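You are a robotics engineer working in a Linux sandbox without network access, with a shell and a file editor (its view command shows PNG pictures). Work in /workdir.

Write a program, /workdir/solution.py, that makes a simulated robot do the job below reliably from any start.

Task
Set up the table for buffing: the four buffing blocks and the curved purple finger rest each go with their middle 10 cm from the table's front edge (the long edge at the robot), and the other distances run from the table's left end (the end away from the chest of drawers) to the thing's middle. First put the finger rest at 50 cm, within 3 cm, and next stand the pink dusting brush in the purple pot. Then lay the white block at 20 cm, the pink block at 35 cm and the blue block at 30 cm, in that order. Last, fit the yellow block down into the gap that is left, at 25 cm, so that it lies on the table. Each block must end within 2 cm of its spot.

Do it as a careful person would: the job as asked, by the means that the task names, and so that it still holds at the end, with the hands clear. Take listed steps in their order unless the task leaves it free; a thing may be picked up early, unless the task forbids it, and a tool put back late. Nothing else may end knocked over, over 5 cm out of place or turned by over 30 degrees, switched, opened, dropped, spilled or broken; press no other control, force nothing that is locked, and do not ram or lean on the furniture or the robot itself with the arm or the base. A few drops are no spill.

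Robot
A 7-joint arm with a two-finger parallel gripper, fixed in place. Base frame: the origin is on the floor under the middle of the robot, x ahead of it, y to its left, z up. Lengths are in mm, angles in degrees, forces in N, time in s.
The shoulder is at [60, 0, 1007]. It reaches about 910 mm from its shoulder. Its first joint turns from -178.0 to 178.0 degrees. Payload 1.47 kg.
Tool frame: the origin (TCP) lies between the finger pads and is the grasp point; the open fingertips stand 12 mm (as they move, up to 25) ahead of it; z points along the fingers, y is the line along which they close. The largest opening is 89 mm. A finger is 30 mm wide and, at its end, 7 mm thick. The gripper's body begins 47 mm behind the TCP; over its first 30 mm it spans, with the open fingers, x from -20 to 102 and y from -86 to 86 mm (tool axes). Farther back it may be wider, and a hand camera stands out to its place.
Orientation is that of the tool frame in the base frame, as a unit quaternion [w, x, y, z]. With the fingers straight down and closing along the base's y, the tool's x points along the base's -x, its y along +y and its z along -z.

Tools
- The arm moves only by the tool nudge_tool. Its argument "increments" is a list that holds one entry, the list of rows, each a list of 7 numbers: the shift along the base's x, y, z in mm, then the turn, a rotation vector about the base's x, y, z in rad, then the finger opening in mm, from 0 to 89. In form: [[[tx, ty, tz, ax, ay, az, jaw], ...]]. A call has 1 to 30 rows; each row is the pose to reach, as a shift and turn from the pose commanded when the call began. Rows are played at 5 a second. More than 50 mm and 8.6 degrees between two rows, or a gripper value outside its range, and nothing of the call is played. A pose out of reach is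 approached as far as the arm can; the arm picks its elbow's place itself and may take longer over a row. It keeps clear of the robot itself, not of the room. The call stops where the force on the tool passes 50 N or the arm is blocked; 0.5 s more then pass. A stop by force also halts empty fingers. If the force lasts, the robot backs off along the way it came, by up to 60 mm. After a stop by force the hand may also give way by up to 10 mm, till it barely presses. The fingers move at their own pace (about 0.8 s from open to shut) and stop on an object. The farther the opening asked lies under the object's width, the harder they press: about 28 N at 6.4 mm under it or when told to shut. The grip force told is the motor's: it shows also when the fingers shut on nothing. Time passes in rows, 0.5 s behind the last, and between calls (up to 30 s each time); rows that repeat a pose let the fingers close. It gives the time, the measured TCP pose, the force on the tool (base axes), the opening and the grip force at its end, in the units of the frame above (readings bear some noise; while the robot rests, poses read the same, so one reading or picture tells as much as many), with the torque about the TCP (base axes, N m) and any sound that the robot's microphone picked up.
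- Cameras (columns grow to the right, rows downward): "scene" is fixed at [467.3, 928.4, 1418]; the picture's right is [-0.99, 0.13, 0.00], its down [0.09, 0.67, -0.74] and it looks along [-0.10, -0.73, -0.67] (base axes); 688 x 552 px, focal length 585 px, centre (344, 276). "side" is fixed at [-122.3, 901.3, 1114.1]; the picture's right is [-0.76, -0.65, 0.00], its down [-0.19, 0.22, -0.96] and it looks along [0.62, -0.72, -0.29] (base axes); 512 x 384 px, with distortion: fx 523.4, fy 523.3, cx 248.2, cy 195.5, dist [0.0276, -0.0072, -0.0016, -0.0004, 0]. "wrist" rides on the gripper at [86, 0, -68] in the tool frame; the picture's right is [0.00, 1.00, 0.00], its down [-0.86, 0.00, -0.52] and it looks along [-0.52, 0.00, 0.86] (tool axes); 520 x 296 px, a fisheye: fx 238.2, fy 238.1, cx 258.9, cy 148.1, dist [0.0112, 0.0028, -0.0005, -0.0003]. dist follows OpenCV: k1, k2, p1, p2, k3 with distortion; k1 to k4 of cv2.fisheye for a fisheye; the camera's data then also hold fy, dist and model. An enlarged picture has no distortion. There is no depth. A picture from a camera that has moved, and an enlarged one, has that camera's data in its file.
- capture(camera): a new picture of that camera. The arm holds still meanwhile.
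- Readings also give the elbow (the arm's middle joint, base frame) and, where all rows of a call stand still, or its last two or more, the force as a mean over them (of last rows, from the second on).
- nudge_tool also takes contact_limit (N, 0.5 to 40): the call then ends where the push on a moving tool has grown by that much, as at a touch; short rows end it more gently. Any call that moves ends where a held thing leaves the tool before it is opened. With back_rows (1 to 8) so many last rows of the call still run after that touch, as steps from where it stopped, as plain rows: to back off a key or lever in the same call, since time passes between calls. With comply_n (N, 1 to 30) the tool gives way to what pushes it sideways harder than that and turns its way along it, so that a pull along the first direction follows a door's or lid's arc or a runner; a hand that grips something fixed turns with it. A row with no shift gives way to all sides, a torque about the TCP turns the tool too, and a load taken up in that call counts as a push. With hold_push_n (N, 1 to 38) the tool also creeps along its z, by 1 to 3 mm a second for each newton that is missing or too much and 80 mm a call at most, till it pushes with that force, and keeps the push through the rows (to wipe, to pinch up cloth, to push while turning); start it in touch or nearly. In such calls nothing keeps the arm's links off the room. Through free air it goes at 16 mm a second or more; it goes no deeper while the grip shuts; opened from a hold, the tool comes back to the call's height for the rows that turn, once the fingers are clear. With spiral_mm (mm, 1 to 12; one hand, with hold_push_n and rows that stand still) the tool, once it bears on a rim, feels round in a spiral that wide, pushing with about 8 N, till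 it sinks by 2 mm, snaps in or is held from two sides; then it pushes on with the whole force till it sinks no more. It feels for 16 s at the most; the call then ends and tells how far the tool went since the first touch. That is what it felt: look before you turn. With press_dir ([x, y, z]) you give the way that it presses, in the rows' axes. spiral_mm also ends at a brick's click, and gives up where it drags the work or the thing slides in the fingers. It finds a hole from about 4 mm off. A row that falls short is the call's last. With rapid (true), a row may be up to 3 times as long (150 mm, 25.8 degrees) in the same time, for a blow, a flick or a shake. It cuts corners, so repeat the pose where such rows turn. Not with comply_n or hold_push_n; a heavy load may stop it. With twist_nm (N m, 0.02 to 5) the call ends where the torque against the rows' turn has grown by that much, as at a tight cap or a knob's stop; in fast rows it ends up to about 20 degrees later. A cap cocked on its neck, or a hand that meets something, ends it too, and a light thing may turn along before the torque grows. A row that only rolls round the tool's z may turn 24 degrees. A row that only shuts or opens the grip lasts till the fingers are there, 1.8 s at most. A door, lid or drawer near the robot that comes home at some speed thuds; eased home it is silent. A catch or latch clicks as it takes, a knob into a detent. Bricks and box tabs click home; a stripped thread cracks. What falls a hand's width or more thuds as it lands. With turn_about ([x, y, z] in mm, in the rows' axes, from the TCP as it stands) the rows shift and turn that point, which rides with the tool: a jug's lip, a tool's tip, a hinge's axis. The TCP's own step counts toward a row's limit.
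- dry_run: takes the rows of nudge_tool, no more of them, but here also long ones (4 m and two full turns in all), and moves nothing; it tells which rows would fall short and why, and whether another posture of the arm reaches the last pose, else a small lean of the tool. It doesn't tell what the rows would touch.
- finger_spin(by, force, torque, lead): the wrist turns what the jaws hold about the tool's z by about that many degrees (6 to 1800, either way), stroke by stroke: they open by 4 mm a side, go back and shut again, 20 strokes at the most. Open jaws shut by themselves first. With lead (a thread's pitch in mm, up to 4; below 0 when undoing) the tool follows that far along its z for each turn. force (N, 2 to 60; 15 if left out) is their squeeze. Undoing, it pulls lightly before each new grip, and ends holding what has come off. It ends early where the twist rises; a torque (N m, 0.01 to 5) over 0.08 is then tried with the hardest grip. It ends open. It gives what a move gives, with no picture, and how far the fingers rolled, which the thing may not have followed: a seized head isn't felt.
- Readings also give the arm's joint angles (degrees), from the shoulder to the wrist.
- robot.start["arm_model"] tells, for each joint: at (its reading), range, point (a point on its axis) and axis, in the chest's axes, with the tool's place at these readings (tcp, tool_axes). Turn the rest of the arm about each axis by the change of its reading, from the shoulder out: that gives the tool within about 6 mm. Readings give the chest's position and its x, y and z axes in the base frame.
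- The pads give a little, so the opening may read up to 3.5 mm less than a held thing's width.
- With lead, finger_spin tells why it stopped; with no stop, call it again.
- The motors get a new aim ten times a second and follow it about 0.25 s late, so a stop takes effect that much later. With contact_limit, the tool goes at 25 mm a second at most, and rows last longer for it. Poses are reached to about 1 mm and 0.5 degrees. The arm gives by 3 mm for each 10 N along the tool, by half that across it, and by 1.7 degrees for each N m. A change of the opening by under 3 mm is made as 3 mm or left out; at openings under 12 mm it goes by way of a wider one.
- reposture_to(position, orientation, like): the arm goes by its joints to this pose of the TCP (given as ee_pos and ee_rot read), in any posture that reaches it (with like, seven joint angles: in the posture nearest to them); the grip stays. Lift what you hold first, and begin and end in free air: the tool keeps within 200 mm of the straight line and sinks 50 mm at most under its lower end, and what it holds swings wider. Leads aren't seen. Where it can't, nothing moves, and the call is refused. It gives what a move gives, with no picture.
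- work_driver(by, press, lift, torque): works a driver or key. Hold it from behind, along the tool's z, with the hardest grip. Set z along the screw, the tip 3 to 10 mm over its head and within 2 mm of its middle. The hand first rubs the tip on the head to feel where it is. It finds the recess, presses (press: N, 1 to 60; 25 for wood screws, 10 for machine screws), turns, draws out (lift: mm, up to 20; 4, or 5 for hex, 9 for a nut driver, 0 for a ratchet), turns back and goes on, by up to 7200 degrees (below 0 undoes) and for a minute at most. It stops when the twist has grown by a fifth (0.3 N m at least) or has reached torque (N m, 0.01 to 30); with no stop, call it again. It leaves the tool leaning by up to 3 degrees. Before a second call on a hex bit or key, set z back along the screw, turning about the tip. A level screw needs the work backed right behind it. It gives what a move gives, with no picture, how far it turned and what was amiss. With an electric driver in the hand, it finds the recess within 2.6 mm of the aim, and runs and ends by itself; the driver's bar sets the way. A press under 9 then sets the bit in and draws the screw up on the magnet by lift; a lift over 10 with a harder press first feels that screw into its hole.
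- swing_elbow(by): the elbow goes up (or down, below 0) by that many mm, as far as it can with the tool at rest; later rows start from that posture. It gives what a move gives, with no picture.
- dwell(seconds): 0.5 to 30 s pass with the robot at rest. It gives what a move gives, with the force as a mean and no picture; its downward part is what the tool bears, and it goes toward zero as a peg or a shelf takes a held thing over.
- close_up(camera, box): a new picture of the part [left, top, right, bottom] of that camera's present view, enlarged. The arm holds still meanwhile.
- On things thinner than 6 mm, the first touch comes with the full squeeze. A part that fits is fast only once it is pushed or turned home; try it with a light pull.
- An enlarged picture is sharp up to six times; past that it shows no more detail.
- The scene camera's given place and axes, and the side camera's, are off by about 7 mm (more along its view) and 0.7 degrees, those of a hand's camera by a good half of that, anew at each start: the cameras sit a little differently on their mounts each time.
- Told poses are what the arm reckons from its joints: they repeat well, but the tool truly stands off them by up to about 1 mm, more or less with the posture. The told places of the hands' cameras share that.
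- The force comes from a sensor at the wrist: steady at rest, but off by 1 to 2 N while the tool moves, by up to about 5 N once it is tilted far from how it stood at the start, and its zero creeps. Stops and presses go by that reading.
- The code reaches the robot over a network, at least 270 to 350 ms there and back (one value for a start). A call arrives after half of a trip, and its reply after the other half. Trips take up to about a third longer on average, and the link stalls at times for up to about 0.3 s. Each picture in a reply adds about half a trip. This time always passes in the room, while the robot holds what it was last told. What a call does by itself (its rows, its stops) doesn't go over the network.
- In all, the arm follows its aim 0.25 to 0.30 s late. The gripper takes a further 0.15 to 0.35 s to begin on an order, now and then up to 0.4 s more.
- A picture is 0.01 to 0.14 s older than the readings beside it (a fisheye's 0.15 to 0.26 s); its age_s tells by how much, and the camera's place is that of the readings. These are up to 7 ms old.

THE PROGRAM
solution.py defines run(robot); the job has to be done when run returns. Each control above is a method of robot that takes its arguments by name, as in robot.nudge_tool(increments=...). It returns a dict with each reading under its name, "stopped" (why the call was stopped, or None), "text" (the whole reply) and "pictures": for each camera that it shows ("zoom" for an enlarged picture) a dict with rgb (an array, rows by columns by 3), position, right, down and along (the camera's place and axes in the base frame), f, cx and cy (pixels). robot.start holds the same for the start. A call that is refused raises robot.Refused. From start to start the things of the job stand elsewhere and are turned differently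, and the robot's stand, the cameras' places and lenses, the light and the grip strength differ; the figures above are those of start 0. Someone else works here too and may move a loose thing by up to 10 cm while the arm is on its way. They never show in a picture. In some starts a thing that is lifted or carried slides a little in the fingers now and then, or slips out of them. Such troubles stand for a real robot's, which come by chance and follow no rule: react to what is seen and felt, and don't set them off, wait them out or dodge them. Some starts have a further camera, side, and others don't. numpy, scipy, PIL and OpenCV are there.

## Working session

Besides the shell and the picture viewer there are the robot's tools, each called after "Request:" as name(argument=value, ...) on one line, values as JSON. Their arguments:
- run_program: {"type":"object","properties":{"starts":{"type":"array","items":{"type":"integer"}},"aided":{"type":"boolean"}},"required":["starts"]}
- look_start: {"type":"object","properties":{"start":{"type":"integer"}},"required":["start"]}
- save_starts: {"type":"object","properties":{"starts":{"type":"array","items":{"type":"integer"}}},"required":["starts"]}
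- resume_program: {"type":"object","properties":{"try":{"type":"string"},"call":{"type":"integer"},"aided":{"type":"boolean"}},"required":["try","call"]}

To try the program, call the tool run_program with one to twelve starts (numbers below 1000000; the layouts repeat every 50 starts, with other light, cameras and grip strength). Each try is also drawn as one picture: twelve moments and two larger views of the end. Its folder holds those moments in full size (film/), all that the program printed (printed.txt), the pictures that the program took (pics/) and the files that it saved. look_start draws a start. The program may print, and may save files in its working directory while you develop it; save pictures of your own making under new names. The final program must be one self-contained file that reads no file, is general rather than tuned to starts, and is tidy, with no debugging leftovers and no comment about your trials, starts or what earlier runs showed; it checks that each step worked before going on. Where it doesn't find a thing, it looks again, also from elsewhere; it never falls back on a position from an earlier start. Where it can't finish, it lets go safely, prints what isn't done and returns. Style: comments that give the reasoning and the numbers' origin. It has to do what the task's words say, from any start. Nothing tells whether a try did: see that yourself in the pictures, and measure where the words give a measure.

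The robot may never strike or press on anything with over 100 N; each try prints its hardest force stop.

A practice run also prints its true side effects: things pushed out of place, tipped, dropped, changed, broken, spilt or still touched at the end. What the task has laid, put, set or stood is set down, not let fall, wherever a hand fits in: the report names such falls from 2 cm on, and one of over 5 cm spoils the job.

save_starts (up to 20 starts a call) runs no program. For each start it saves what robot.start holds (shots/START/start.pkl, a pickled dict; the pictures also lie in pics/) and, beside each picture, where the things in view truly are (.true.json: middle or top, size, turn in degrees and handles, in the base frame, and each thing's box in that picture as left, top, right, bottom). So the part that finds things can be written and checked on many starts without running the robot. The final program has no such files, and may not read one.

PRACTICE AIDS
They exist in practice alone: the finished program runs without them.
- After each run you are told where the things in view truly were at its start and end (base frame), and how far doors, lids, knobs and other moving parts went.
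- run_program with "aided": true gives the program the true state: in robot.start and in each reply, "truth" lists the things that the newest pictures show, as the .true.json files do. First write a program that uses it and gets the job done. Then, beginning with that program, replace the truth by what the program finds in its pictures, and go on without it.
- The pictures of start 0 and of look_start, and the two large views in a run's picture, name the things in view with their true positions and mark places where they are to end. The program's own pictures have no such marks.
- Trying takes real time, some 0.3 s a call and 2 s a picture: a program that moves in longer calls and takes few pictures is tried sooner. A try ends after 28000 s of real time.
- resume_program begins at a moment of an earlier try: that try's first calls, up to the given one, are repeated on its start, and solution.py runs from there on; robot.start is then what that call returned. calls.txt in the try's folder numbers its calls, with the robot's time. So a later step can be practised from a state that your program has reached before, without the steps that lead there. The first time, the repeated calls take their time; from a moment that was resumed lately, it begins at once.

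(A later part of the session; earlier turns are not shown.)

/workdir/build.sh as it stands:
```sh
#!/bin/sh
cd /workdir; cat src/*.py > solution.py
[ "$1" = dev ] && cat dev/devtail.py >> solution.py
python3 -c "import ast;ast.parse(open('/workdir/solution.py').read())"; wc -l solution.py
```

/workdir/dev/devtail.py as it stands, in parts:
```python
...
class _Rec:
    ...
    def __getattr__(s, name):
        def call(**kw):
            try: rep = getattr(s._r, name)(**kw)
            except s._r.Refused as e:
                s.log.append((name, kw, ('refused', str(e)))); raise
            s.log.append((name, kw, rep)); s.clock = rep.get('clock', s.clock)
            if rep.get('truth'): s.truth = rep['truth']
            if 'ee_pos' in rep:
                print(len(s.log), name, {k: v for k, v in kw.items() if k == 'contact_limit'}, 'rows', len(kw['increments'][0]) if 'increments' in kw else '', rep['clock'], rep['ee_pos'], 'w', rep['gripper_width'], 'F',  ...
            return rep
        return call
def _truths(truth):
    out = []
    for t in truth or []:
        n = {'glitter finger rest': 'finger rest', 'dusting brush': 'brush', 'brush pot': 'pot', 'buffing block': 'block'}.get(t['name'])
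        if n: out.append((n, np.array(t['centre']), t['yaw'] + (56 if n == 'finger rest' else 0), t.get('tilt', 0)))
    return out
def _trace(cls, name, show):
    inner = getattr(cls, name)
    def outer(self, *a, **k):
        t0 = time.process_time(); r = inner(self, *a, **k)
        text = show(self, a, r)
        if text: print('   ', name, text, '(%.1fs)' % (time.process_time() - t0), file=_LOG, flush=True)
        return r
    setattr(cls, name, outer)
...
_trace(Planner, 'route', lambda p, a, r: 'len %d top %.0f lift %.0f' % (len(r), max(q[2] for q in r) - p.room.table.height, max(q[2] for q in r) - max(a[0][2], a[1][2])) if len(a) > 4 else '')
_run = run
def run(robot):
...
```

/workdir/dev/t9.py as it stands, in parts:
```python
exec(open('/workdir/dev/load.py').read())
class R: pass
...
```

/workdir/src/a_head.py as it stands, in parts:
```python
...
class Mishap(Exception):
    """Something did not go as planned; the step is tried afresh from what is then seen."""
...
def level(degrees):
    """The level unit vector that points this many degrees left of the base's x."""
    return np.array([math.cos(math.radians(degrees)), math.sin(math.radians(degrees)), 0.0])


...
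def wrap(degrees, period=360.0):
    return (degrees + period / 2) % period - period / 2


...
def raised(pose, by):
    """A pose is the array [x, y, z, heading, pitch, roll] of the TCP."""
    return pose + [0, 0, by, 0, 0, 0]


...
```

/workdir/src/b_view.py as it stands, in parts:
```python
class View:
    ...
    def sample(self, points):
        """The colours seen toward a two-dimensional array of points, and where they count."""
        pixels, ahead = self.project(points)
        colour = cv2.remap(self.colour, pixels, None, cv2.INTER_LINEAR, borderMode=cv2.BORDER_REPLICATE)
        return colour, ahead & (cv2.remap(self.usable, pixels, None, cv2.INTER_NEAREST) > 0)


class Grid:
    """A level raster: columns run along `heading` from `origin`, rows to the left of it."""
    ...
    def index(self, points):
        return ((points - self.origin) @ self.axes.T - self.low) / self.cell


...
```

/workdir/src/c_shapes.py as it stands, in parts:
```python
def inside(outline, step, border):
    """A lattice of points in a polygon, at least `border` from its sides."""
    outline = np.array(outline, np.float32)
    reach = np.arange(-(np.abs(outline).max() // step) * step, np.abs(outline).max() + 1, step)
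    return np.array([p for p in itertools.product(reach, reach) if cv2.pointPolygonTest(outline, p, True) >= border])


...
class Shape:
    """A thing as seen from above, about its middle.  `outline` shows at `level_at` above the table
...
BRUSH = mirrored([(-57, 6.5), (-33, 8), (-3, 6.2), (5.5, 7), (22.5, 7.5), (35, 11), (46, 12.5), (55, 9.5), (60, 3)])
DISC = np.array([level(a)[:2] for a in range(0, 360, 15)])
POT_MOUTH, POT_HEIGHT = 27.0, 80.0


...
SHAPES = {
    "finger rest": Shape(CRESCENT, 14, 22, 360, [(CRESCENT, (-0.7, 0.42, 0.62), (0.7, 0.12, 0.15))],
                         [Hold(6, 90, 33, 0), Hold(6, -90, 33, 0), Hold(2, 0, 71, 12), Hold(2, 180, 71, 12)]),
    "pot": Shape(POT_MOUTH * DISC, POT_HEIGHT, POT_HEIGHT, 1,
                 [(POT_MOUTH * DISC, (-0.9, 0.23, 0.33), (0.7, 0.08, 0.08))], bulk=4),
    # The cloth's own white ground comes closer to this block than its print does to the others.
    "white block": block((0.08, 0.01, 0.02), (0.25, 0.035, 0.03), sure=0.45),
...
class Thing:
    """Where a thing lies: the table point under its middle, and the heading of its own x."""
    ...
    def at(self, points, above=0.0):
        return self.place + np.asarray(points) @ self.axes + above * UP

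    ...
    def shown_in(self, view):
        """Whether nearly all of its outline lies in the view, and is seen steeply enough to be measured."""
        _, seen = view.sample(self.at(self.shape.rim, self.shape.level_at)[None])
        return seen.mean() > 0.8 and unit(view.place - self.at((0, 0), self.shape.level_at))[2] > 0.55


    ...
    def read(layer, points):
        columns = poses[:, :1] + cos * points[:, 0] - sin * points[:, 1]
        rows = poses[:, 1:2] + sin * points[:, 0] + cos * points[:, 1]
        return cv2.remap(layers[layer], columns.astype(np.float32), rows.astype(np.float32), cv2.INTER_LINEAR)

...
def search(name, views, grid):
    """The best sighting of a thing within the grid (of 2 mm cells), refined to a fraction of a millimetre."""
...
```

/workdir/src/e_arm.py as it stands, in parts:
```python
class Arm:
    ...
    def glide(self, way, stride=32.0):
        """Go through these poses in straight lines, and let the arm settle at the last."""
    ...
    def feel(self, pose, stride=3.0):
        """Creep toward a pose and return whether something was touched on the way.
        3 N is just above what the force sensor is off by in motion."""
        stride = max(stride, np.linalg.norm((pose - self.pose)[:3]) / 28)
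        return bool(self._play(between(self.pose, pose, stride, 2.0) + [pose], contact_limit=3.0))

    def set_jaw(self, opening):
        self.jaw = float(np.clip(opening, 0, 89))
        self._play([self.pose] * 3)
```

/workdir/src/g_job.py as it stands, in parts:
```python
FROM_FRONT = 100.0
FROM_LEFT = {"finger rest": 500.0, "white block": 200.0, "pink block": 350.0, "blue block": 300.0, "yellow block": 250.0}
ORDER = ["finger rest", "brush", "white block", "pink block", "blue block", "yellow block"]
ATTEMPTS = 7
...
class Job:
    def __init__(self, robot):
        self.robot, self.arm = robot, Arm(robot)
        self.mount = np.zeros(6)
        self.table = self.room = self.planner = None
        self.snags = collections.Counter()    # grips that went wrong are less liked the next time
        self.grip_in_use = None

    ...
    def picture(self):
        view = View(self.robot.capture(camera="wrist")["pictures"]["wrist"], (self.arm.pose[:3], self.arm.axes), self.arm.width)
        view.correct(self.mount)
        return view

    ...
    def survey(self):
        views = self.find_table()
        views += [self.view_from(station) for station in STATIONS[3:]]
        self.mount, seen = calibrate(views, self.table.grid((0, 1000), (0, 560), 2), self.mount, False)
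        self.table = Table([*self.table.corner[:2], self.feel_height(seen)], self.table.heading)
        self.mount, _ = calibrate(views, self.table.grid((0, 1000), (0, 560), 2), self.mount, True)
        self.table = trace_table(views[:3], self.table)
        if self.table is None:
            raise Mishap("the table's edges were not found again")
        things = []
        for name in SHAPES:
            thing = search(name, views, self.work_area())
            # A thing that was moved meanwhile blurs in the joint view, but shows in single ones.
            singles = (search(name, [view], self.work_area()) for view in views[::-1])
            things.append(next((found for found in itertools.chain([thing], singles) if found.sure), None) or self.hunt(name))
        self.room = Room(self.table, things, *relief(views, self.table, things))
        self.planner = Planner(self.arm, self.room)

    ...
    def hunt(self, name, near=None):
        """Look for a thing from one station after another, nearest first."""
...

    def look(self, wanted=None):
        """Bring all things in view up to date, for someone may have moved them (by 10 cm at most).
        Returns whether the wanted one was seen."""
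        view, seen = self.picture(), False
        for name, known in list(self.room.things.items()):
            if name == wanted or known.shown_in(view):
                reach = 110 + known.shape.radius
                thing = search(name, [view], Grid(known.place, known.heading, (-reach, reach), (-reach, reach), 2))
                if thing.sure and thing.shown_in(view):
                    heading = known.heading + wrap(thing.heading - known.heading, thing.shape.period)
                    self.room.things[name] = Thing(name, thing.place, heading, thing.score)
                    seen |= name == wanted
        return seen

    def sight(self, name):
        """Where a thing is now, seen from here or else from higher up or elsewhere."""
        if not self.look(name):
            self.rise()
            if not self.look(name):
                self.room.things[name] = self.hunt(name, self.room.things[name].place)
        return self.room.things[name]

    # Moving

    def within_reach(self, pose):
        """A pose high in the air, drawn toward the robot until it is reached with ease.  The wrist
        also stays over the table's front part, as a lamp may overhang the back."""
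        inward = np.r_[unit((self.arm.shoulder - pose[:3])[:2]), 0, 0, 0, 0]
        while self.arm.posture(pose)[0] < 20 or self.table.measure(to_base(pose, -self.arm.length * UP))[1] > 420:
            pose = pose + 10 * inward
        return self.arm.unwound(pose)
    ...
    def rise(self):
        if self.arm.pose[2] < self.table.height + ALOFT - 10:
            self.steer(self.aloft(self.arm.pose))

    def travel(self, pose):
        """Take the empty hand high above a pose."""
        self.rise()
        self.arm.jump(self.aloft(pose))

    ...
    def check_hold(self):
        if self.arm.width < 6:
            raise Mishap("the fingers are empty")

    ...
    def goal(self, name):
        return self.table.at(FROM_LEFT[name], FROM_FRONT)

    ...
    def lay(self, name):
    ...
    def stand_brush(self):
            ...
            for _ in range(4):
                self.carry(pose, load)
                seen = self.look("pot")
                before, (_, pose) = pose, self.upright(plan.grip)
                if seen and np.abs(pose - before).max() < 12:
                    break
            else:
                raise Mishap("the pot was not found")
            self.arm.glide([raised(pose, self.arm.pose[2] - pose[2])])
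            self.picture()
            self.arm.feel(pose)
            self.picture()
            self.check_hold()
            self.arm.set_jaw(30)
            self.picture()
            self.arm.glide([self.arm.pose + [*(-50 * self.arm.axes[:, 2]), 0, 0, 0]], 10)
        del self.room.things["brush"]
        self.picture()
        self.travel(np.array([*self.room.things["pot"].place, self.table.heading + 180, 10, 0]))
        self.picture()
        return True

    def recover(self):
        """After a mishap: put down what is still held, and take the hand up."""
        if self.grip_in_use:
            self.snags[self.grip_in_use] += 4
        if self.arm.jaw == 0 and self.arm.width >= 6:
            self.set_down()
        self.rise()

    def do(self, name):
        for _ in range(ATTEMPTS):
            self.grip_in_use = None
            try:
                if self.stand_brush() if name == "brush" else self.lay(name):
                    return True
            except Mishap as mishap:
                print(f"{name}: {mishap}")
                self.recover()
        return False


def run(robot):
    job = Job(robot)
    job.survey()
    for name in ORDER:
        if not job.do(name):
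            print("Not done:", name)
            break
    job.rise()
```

View /workdir/v/a.png

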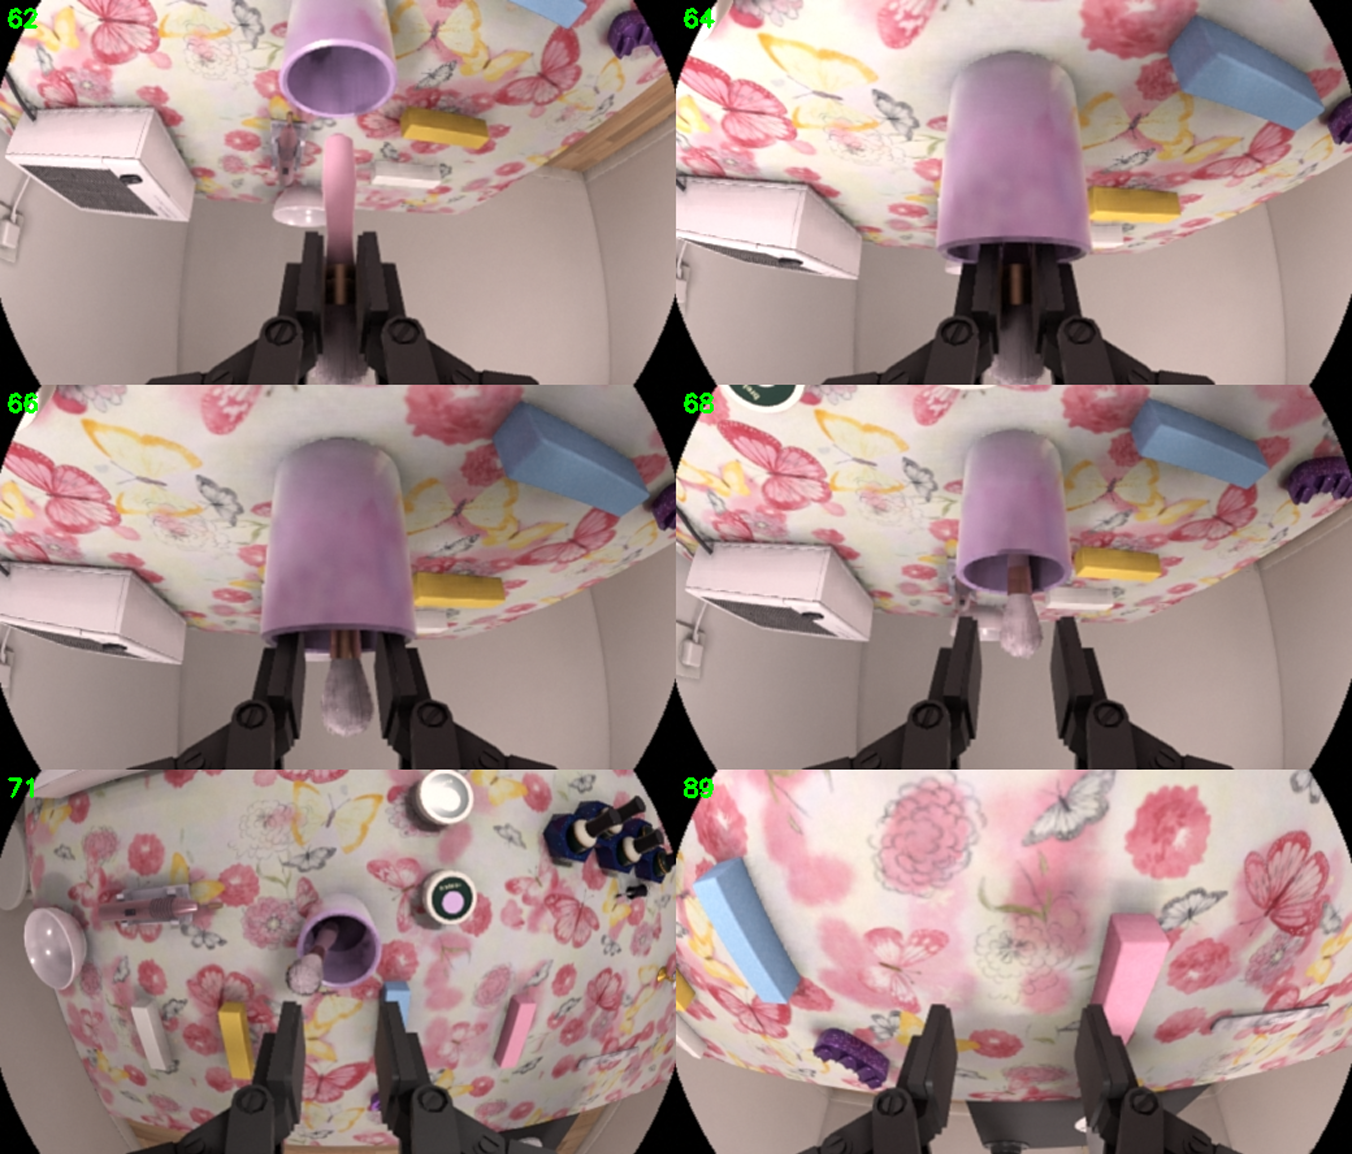

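```bash
cd /workdir; cat > dev/ed.py <<'E'
def sub(p,a,b,n=1):
    p='/workdir/'+p; s=open(p).read(); assert a in s,(p,a); assert n==0 or s.count(a)==n,(p,a,s.count(a)); open(p,'w').write(s.replace(a,b))
def cut(p,a,z,b):
    p='/workdir/'+p; s=open(p).read(); i=s.index(a); j=len(s) if z is None else s.index(z,i); open(p,'w').write(s[:i]+b+s[j:])
E
python3 - <<'E'
import sys; sys.path.insert(0,'/workdir/dev')
from ed import *
sub('src/c_shapes.py','''    "pot": Shape(POT_MOUTH * DISC, POT_HEIGHT, POT_HEIGHT, 1,
                 [(POT_MOUTH * DISC, (-0.9, 0.23, 0.33), (0.7, 0.08, 0.08))], bulk=4),
''','''    "pot": Shape(MOUTH, POT_HEIGHT, POT_HEIGHT, 1, [(MOUTH, *POT_TINT)], bulk=4),
    "filled pot": Shape(MOUTH, POT_HEIGHT, 124, 1, [(MOUTH, *POT_TINT)], bulk=18),    # the tuft leans out over the rim
''')
sub('src/c_shapes.py','''DISC = np.array([level(a)[:2] for a in range(0, 360, 15)])
POT_MOUTH, POT_HEIGHT = 27.0, 80.0
''','''MOUTH = np.array([27 * level(angle)[:2] for angle in range(0, 360, 15)])
POT_HEIGHT, POT_TINT = 80.0, ((-0.9, 0.23, 0.33), (0.7, 0.08, 0.08))
''')
G='src/g_job.py'
sub(G,'for name in SHAPES:','for name in ORDER + ["pot"]:')
cut(G,'    def look(self, wanted=None):','    # Moving','''    def look(self, *wanted):
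        """Bring all things in view up to date, for someone may have moved them (by 10 cm at most).
        Returns whether all the wanted ones were seen."""
        self.view, seen = self.picture(), set()
        for name, known in list(self.room.things.items()):
            if name in wanted or known.shown_in(self.view):
                reach = 110 + known.shape.radius
                thing = search(name, [self.view], Grid(known.place, known.heading, (-reach, reach), (-reach, reach), 2))
                if thing.sure and thing.shown_in(self.view):
                    heading = known.heading + wrap(thing.heading - known.heading, thing.shape.period)
                    self.room.things[name] = Thing(name, thing.place, heading, thing.score)
                    seen.add(name)
        return seen.issuperset(wanted)

    def sight(self, name):
        """Where a thing is now, seen from here or else from higher up or elsewhere."""
        if not self.look(name):
            self.rise()
            if not self.look(name):
                self.room.things[name], self.view = self.hunt(name, self.room.things[name].place), None
        return self.room.things[name]

''')
sub(G,'self.table = self.room = self.planner = None','self.table = self.room = self.planner = self.view = None')
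cut(G,'            self.arm.glide([raised(pose, self.arm.pose[2] - pose[2])])','    def recover','''            self.arm.glide([raised(pose, self.arm.pose[2] - pose[2])])
            if self.arm.feel(pose) and self.arm.pose[2] > pose[2] + 25:
                raise Mishap("the brush did not go into the pot")
            self.check_hold()
            self.arm.set_jaw(30)    # lets the tuft (25 mm) pass, and still fits into the mouth
            self.arm.glide([self.arm.pose + [*(-50 * self.arm.axes[:, 2]), 0, 0, 0]], 10)
            self.arm.glide([raised(self.arm.pose, 40)])
        return self.brush_in_pot()

    def brush_in_pot(self):
        """Look into the pot from above.  Empty, it is purple all over, bluer than it is red; no part of the brush is."""
        pot = self.room.things.pop("filled pot", None) or self.room.things["pot"]
        self.room.things["pot"] = Thing("pot", pot.place, 0.0)
        for heading in (180, 130, 230):
            self.travel(np.array([*self.room.things["pot"].place, self.table.heading + heading, 20, 0]))
            if self.look("pot"):
                break
        else:
            self.room.things["pot"] = self.hunt("pot", pot.place)
            raise Mishap("the pot could not be looked into")
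        pot = self.room.things["pot"]
        colour, seen = self.view.sample(pot.at(inside(MOUTH, 1.5, 2), POT_HEIGHT)[None])
        share = (colour[..., 2] < colour[..., 1])[seen].mean()
        self.share = share
        if share < 0.08:
            self.room.things.setdefault("brush", Thing("brush", pot.place, 0.0))
            return False
        self.room.things.pop("brush", None)
        self.room.things["filled pot"] = Thing("filled pot", self.room.things.pop("pot").place, 0.0)
        return True

''')
cut(G,'    def do(self, name):',None,'''    def do(self, name):
        for attempt in range(ATTEMPTS):
            self.grip_in_use = None
            try:
                if name != "brush":
                    done = self.lay(name)
                else:
                    done = attempt > 0 and self.brush_in_pot() or self.stand_brush()
                if done:
                    return True
            except Mishap as mishap:
                print(f"{name}: {mishap}")
                self.recover()
        return False

    def undone(self):
        """Look everything over from above, and list the steps that no longer hold."""
        failed = [] if self.brush_in_pot() else ["brush"]
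        self.travel(np.array([*self.table.at(330, FROM_FRONT + 20), self.table.heading + 180, 10, 0]))
        if not self.look(*FROM_LEFT):
            for name in FROM_LEFT:
                self.travel(np.array([*self.room.things[name].place, self.table.heading + 180, 10, 0]))
                self.sight(name)
        for name in FROM_LEFT:
            # 6 mm of the allowance are left for the errors of sight.
            if np.linalg.norm(self.room.things[name].place - self.goal(name)) > (24 if name == "finger rest" else 14):
                failed.append(name)
        return sorted(failed, key=ORDER.index)


def run(robot):
    job = Job(robot)
    to_do = list(ORDER)
    try:
        job.survey()
        for _ in range(3):
            while to_do and job.do(to_do[0]):
                to_do.pop(0)
            if to_do:
                break
            to_do = job.undone()
            if not to_do:
                break
    except Mishap as mishap:
        print(f"Giving up: {mishap}")
    print("Not done: " + ", ".join(to_do) if to_do else "The table is set up.")
''')
sub('dev/devtail.py',"_run = run","""_trace(Job, 'brush_in_pot', lambda j, a, r: '%s share %.2f' % (r, j.share))
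_run = run""")
sub('dev/devtail.py',"""file=_LOG, flush=True)
            return rep""","""_inhand(rep), file=_LOG, flush=True)
            return rep""")
sub('dev/devtail.py',"def _trace(","""def _inhand(rep):
    tr = _truths(rep.get('truth')); p = np.array(rep['ee_pos'])
    if rep['grasp_force'] < 10 or not tr: return ''
    x = min(tr, key=lambda x: np.linalg.norm(x[1] - p)); w, a, b, c = rep['ee_rot']
    return 'HELD %s tool%s h%.0f tilt %s' % (x[0], np.round((x[1] - p) @ Rotation.from_quat([a, b, c, w]).as_matrix()), x[1][2] - 760, x[3])
def _trace(""")
sub('dev/devtail.py',"(rep['stopped'] or '')[:150]","(rep['stopped'] or '').replace('the force on the tool changed by as much as was asked; the commanded pose now lies on the row\\'s line, as far along as the tool got','TOUCH')[:250]")
E
./build.sh dev
```

```text
1281 solution.py
```

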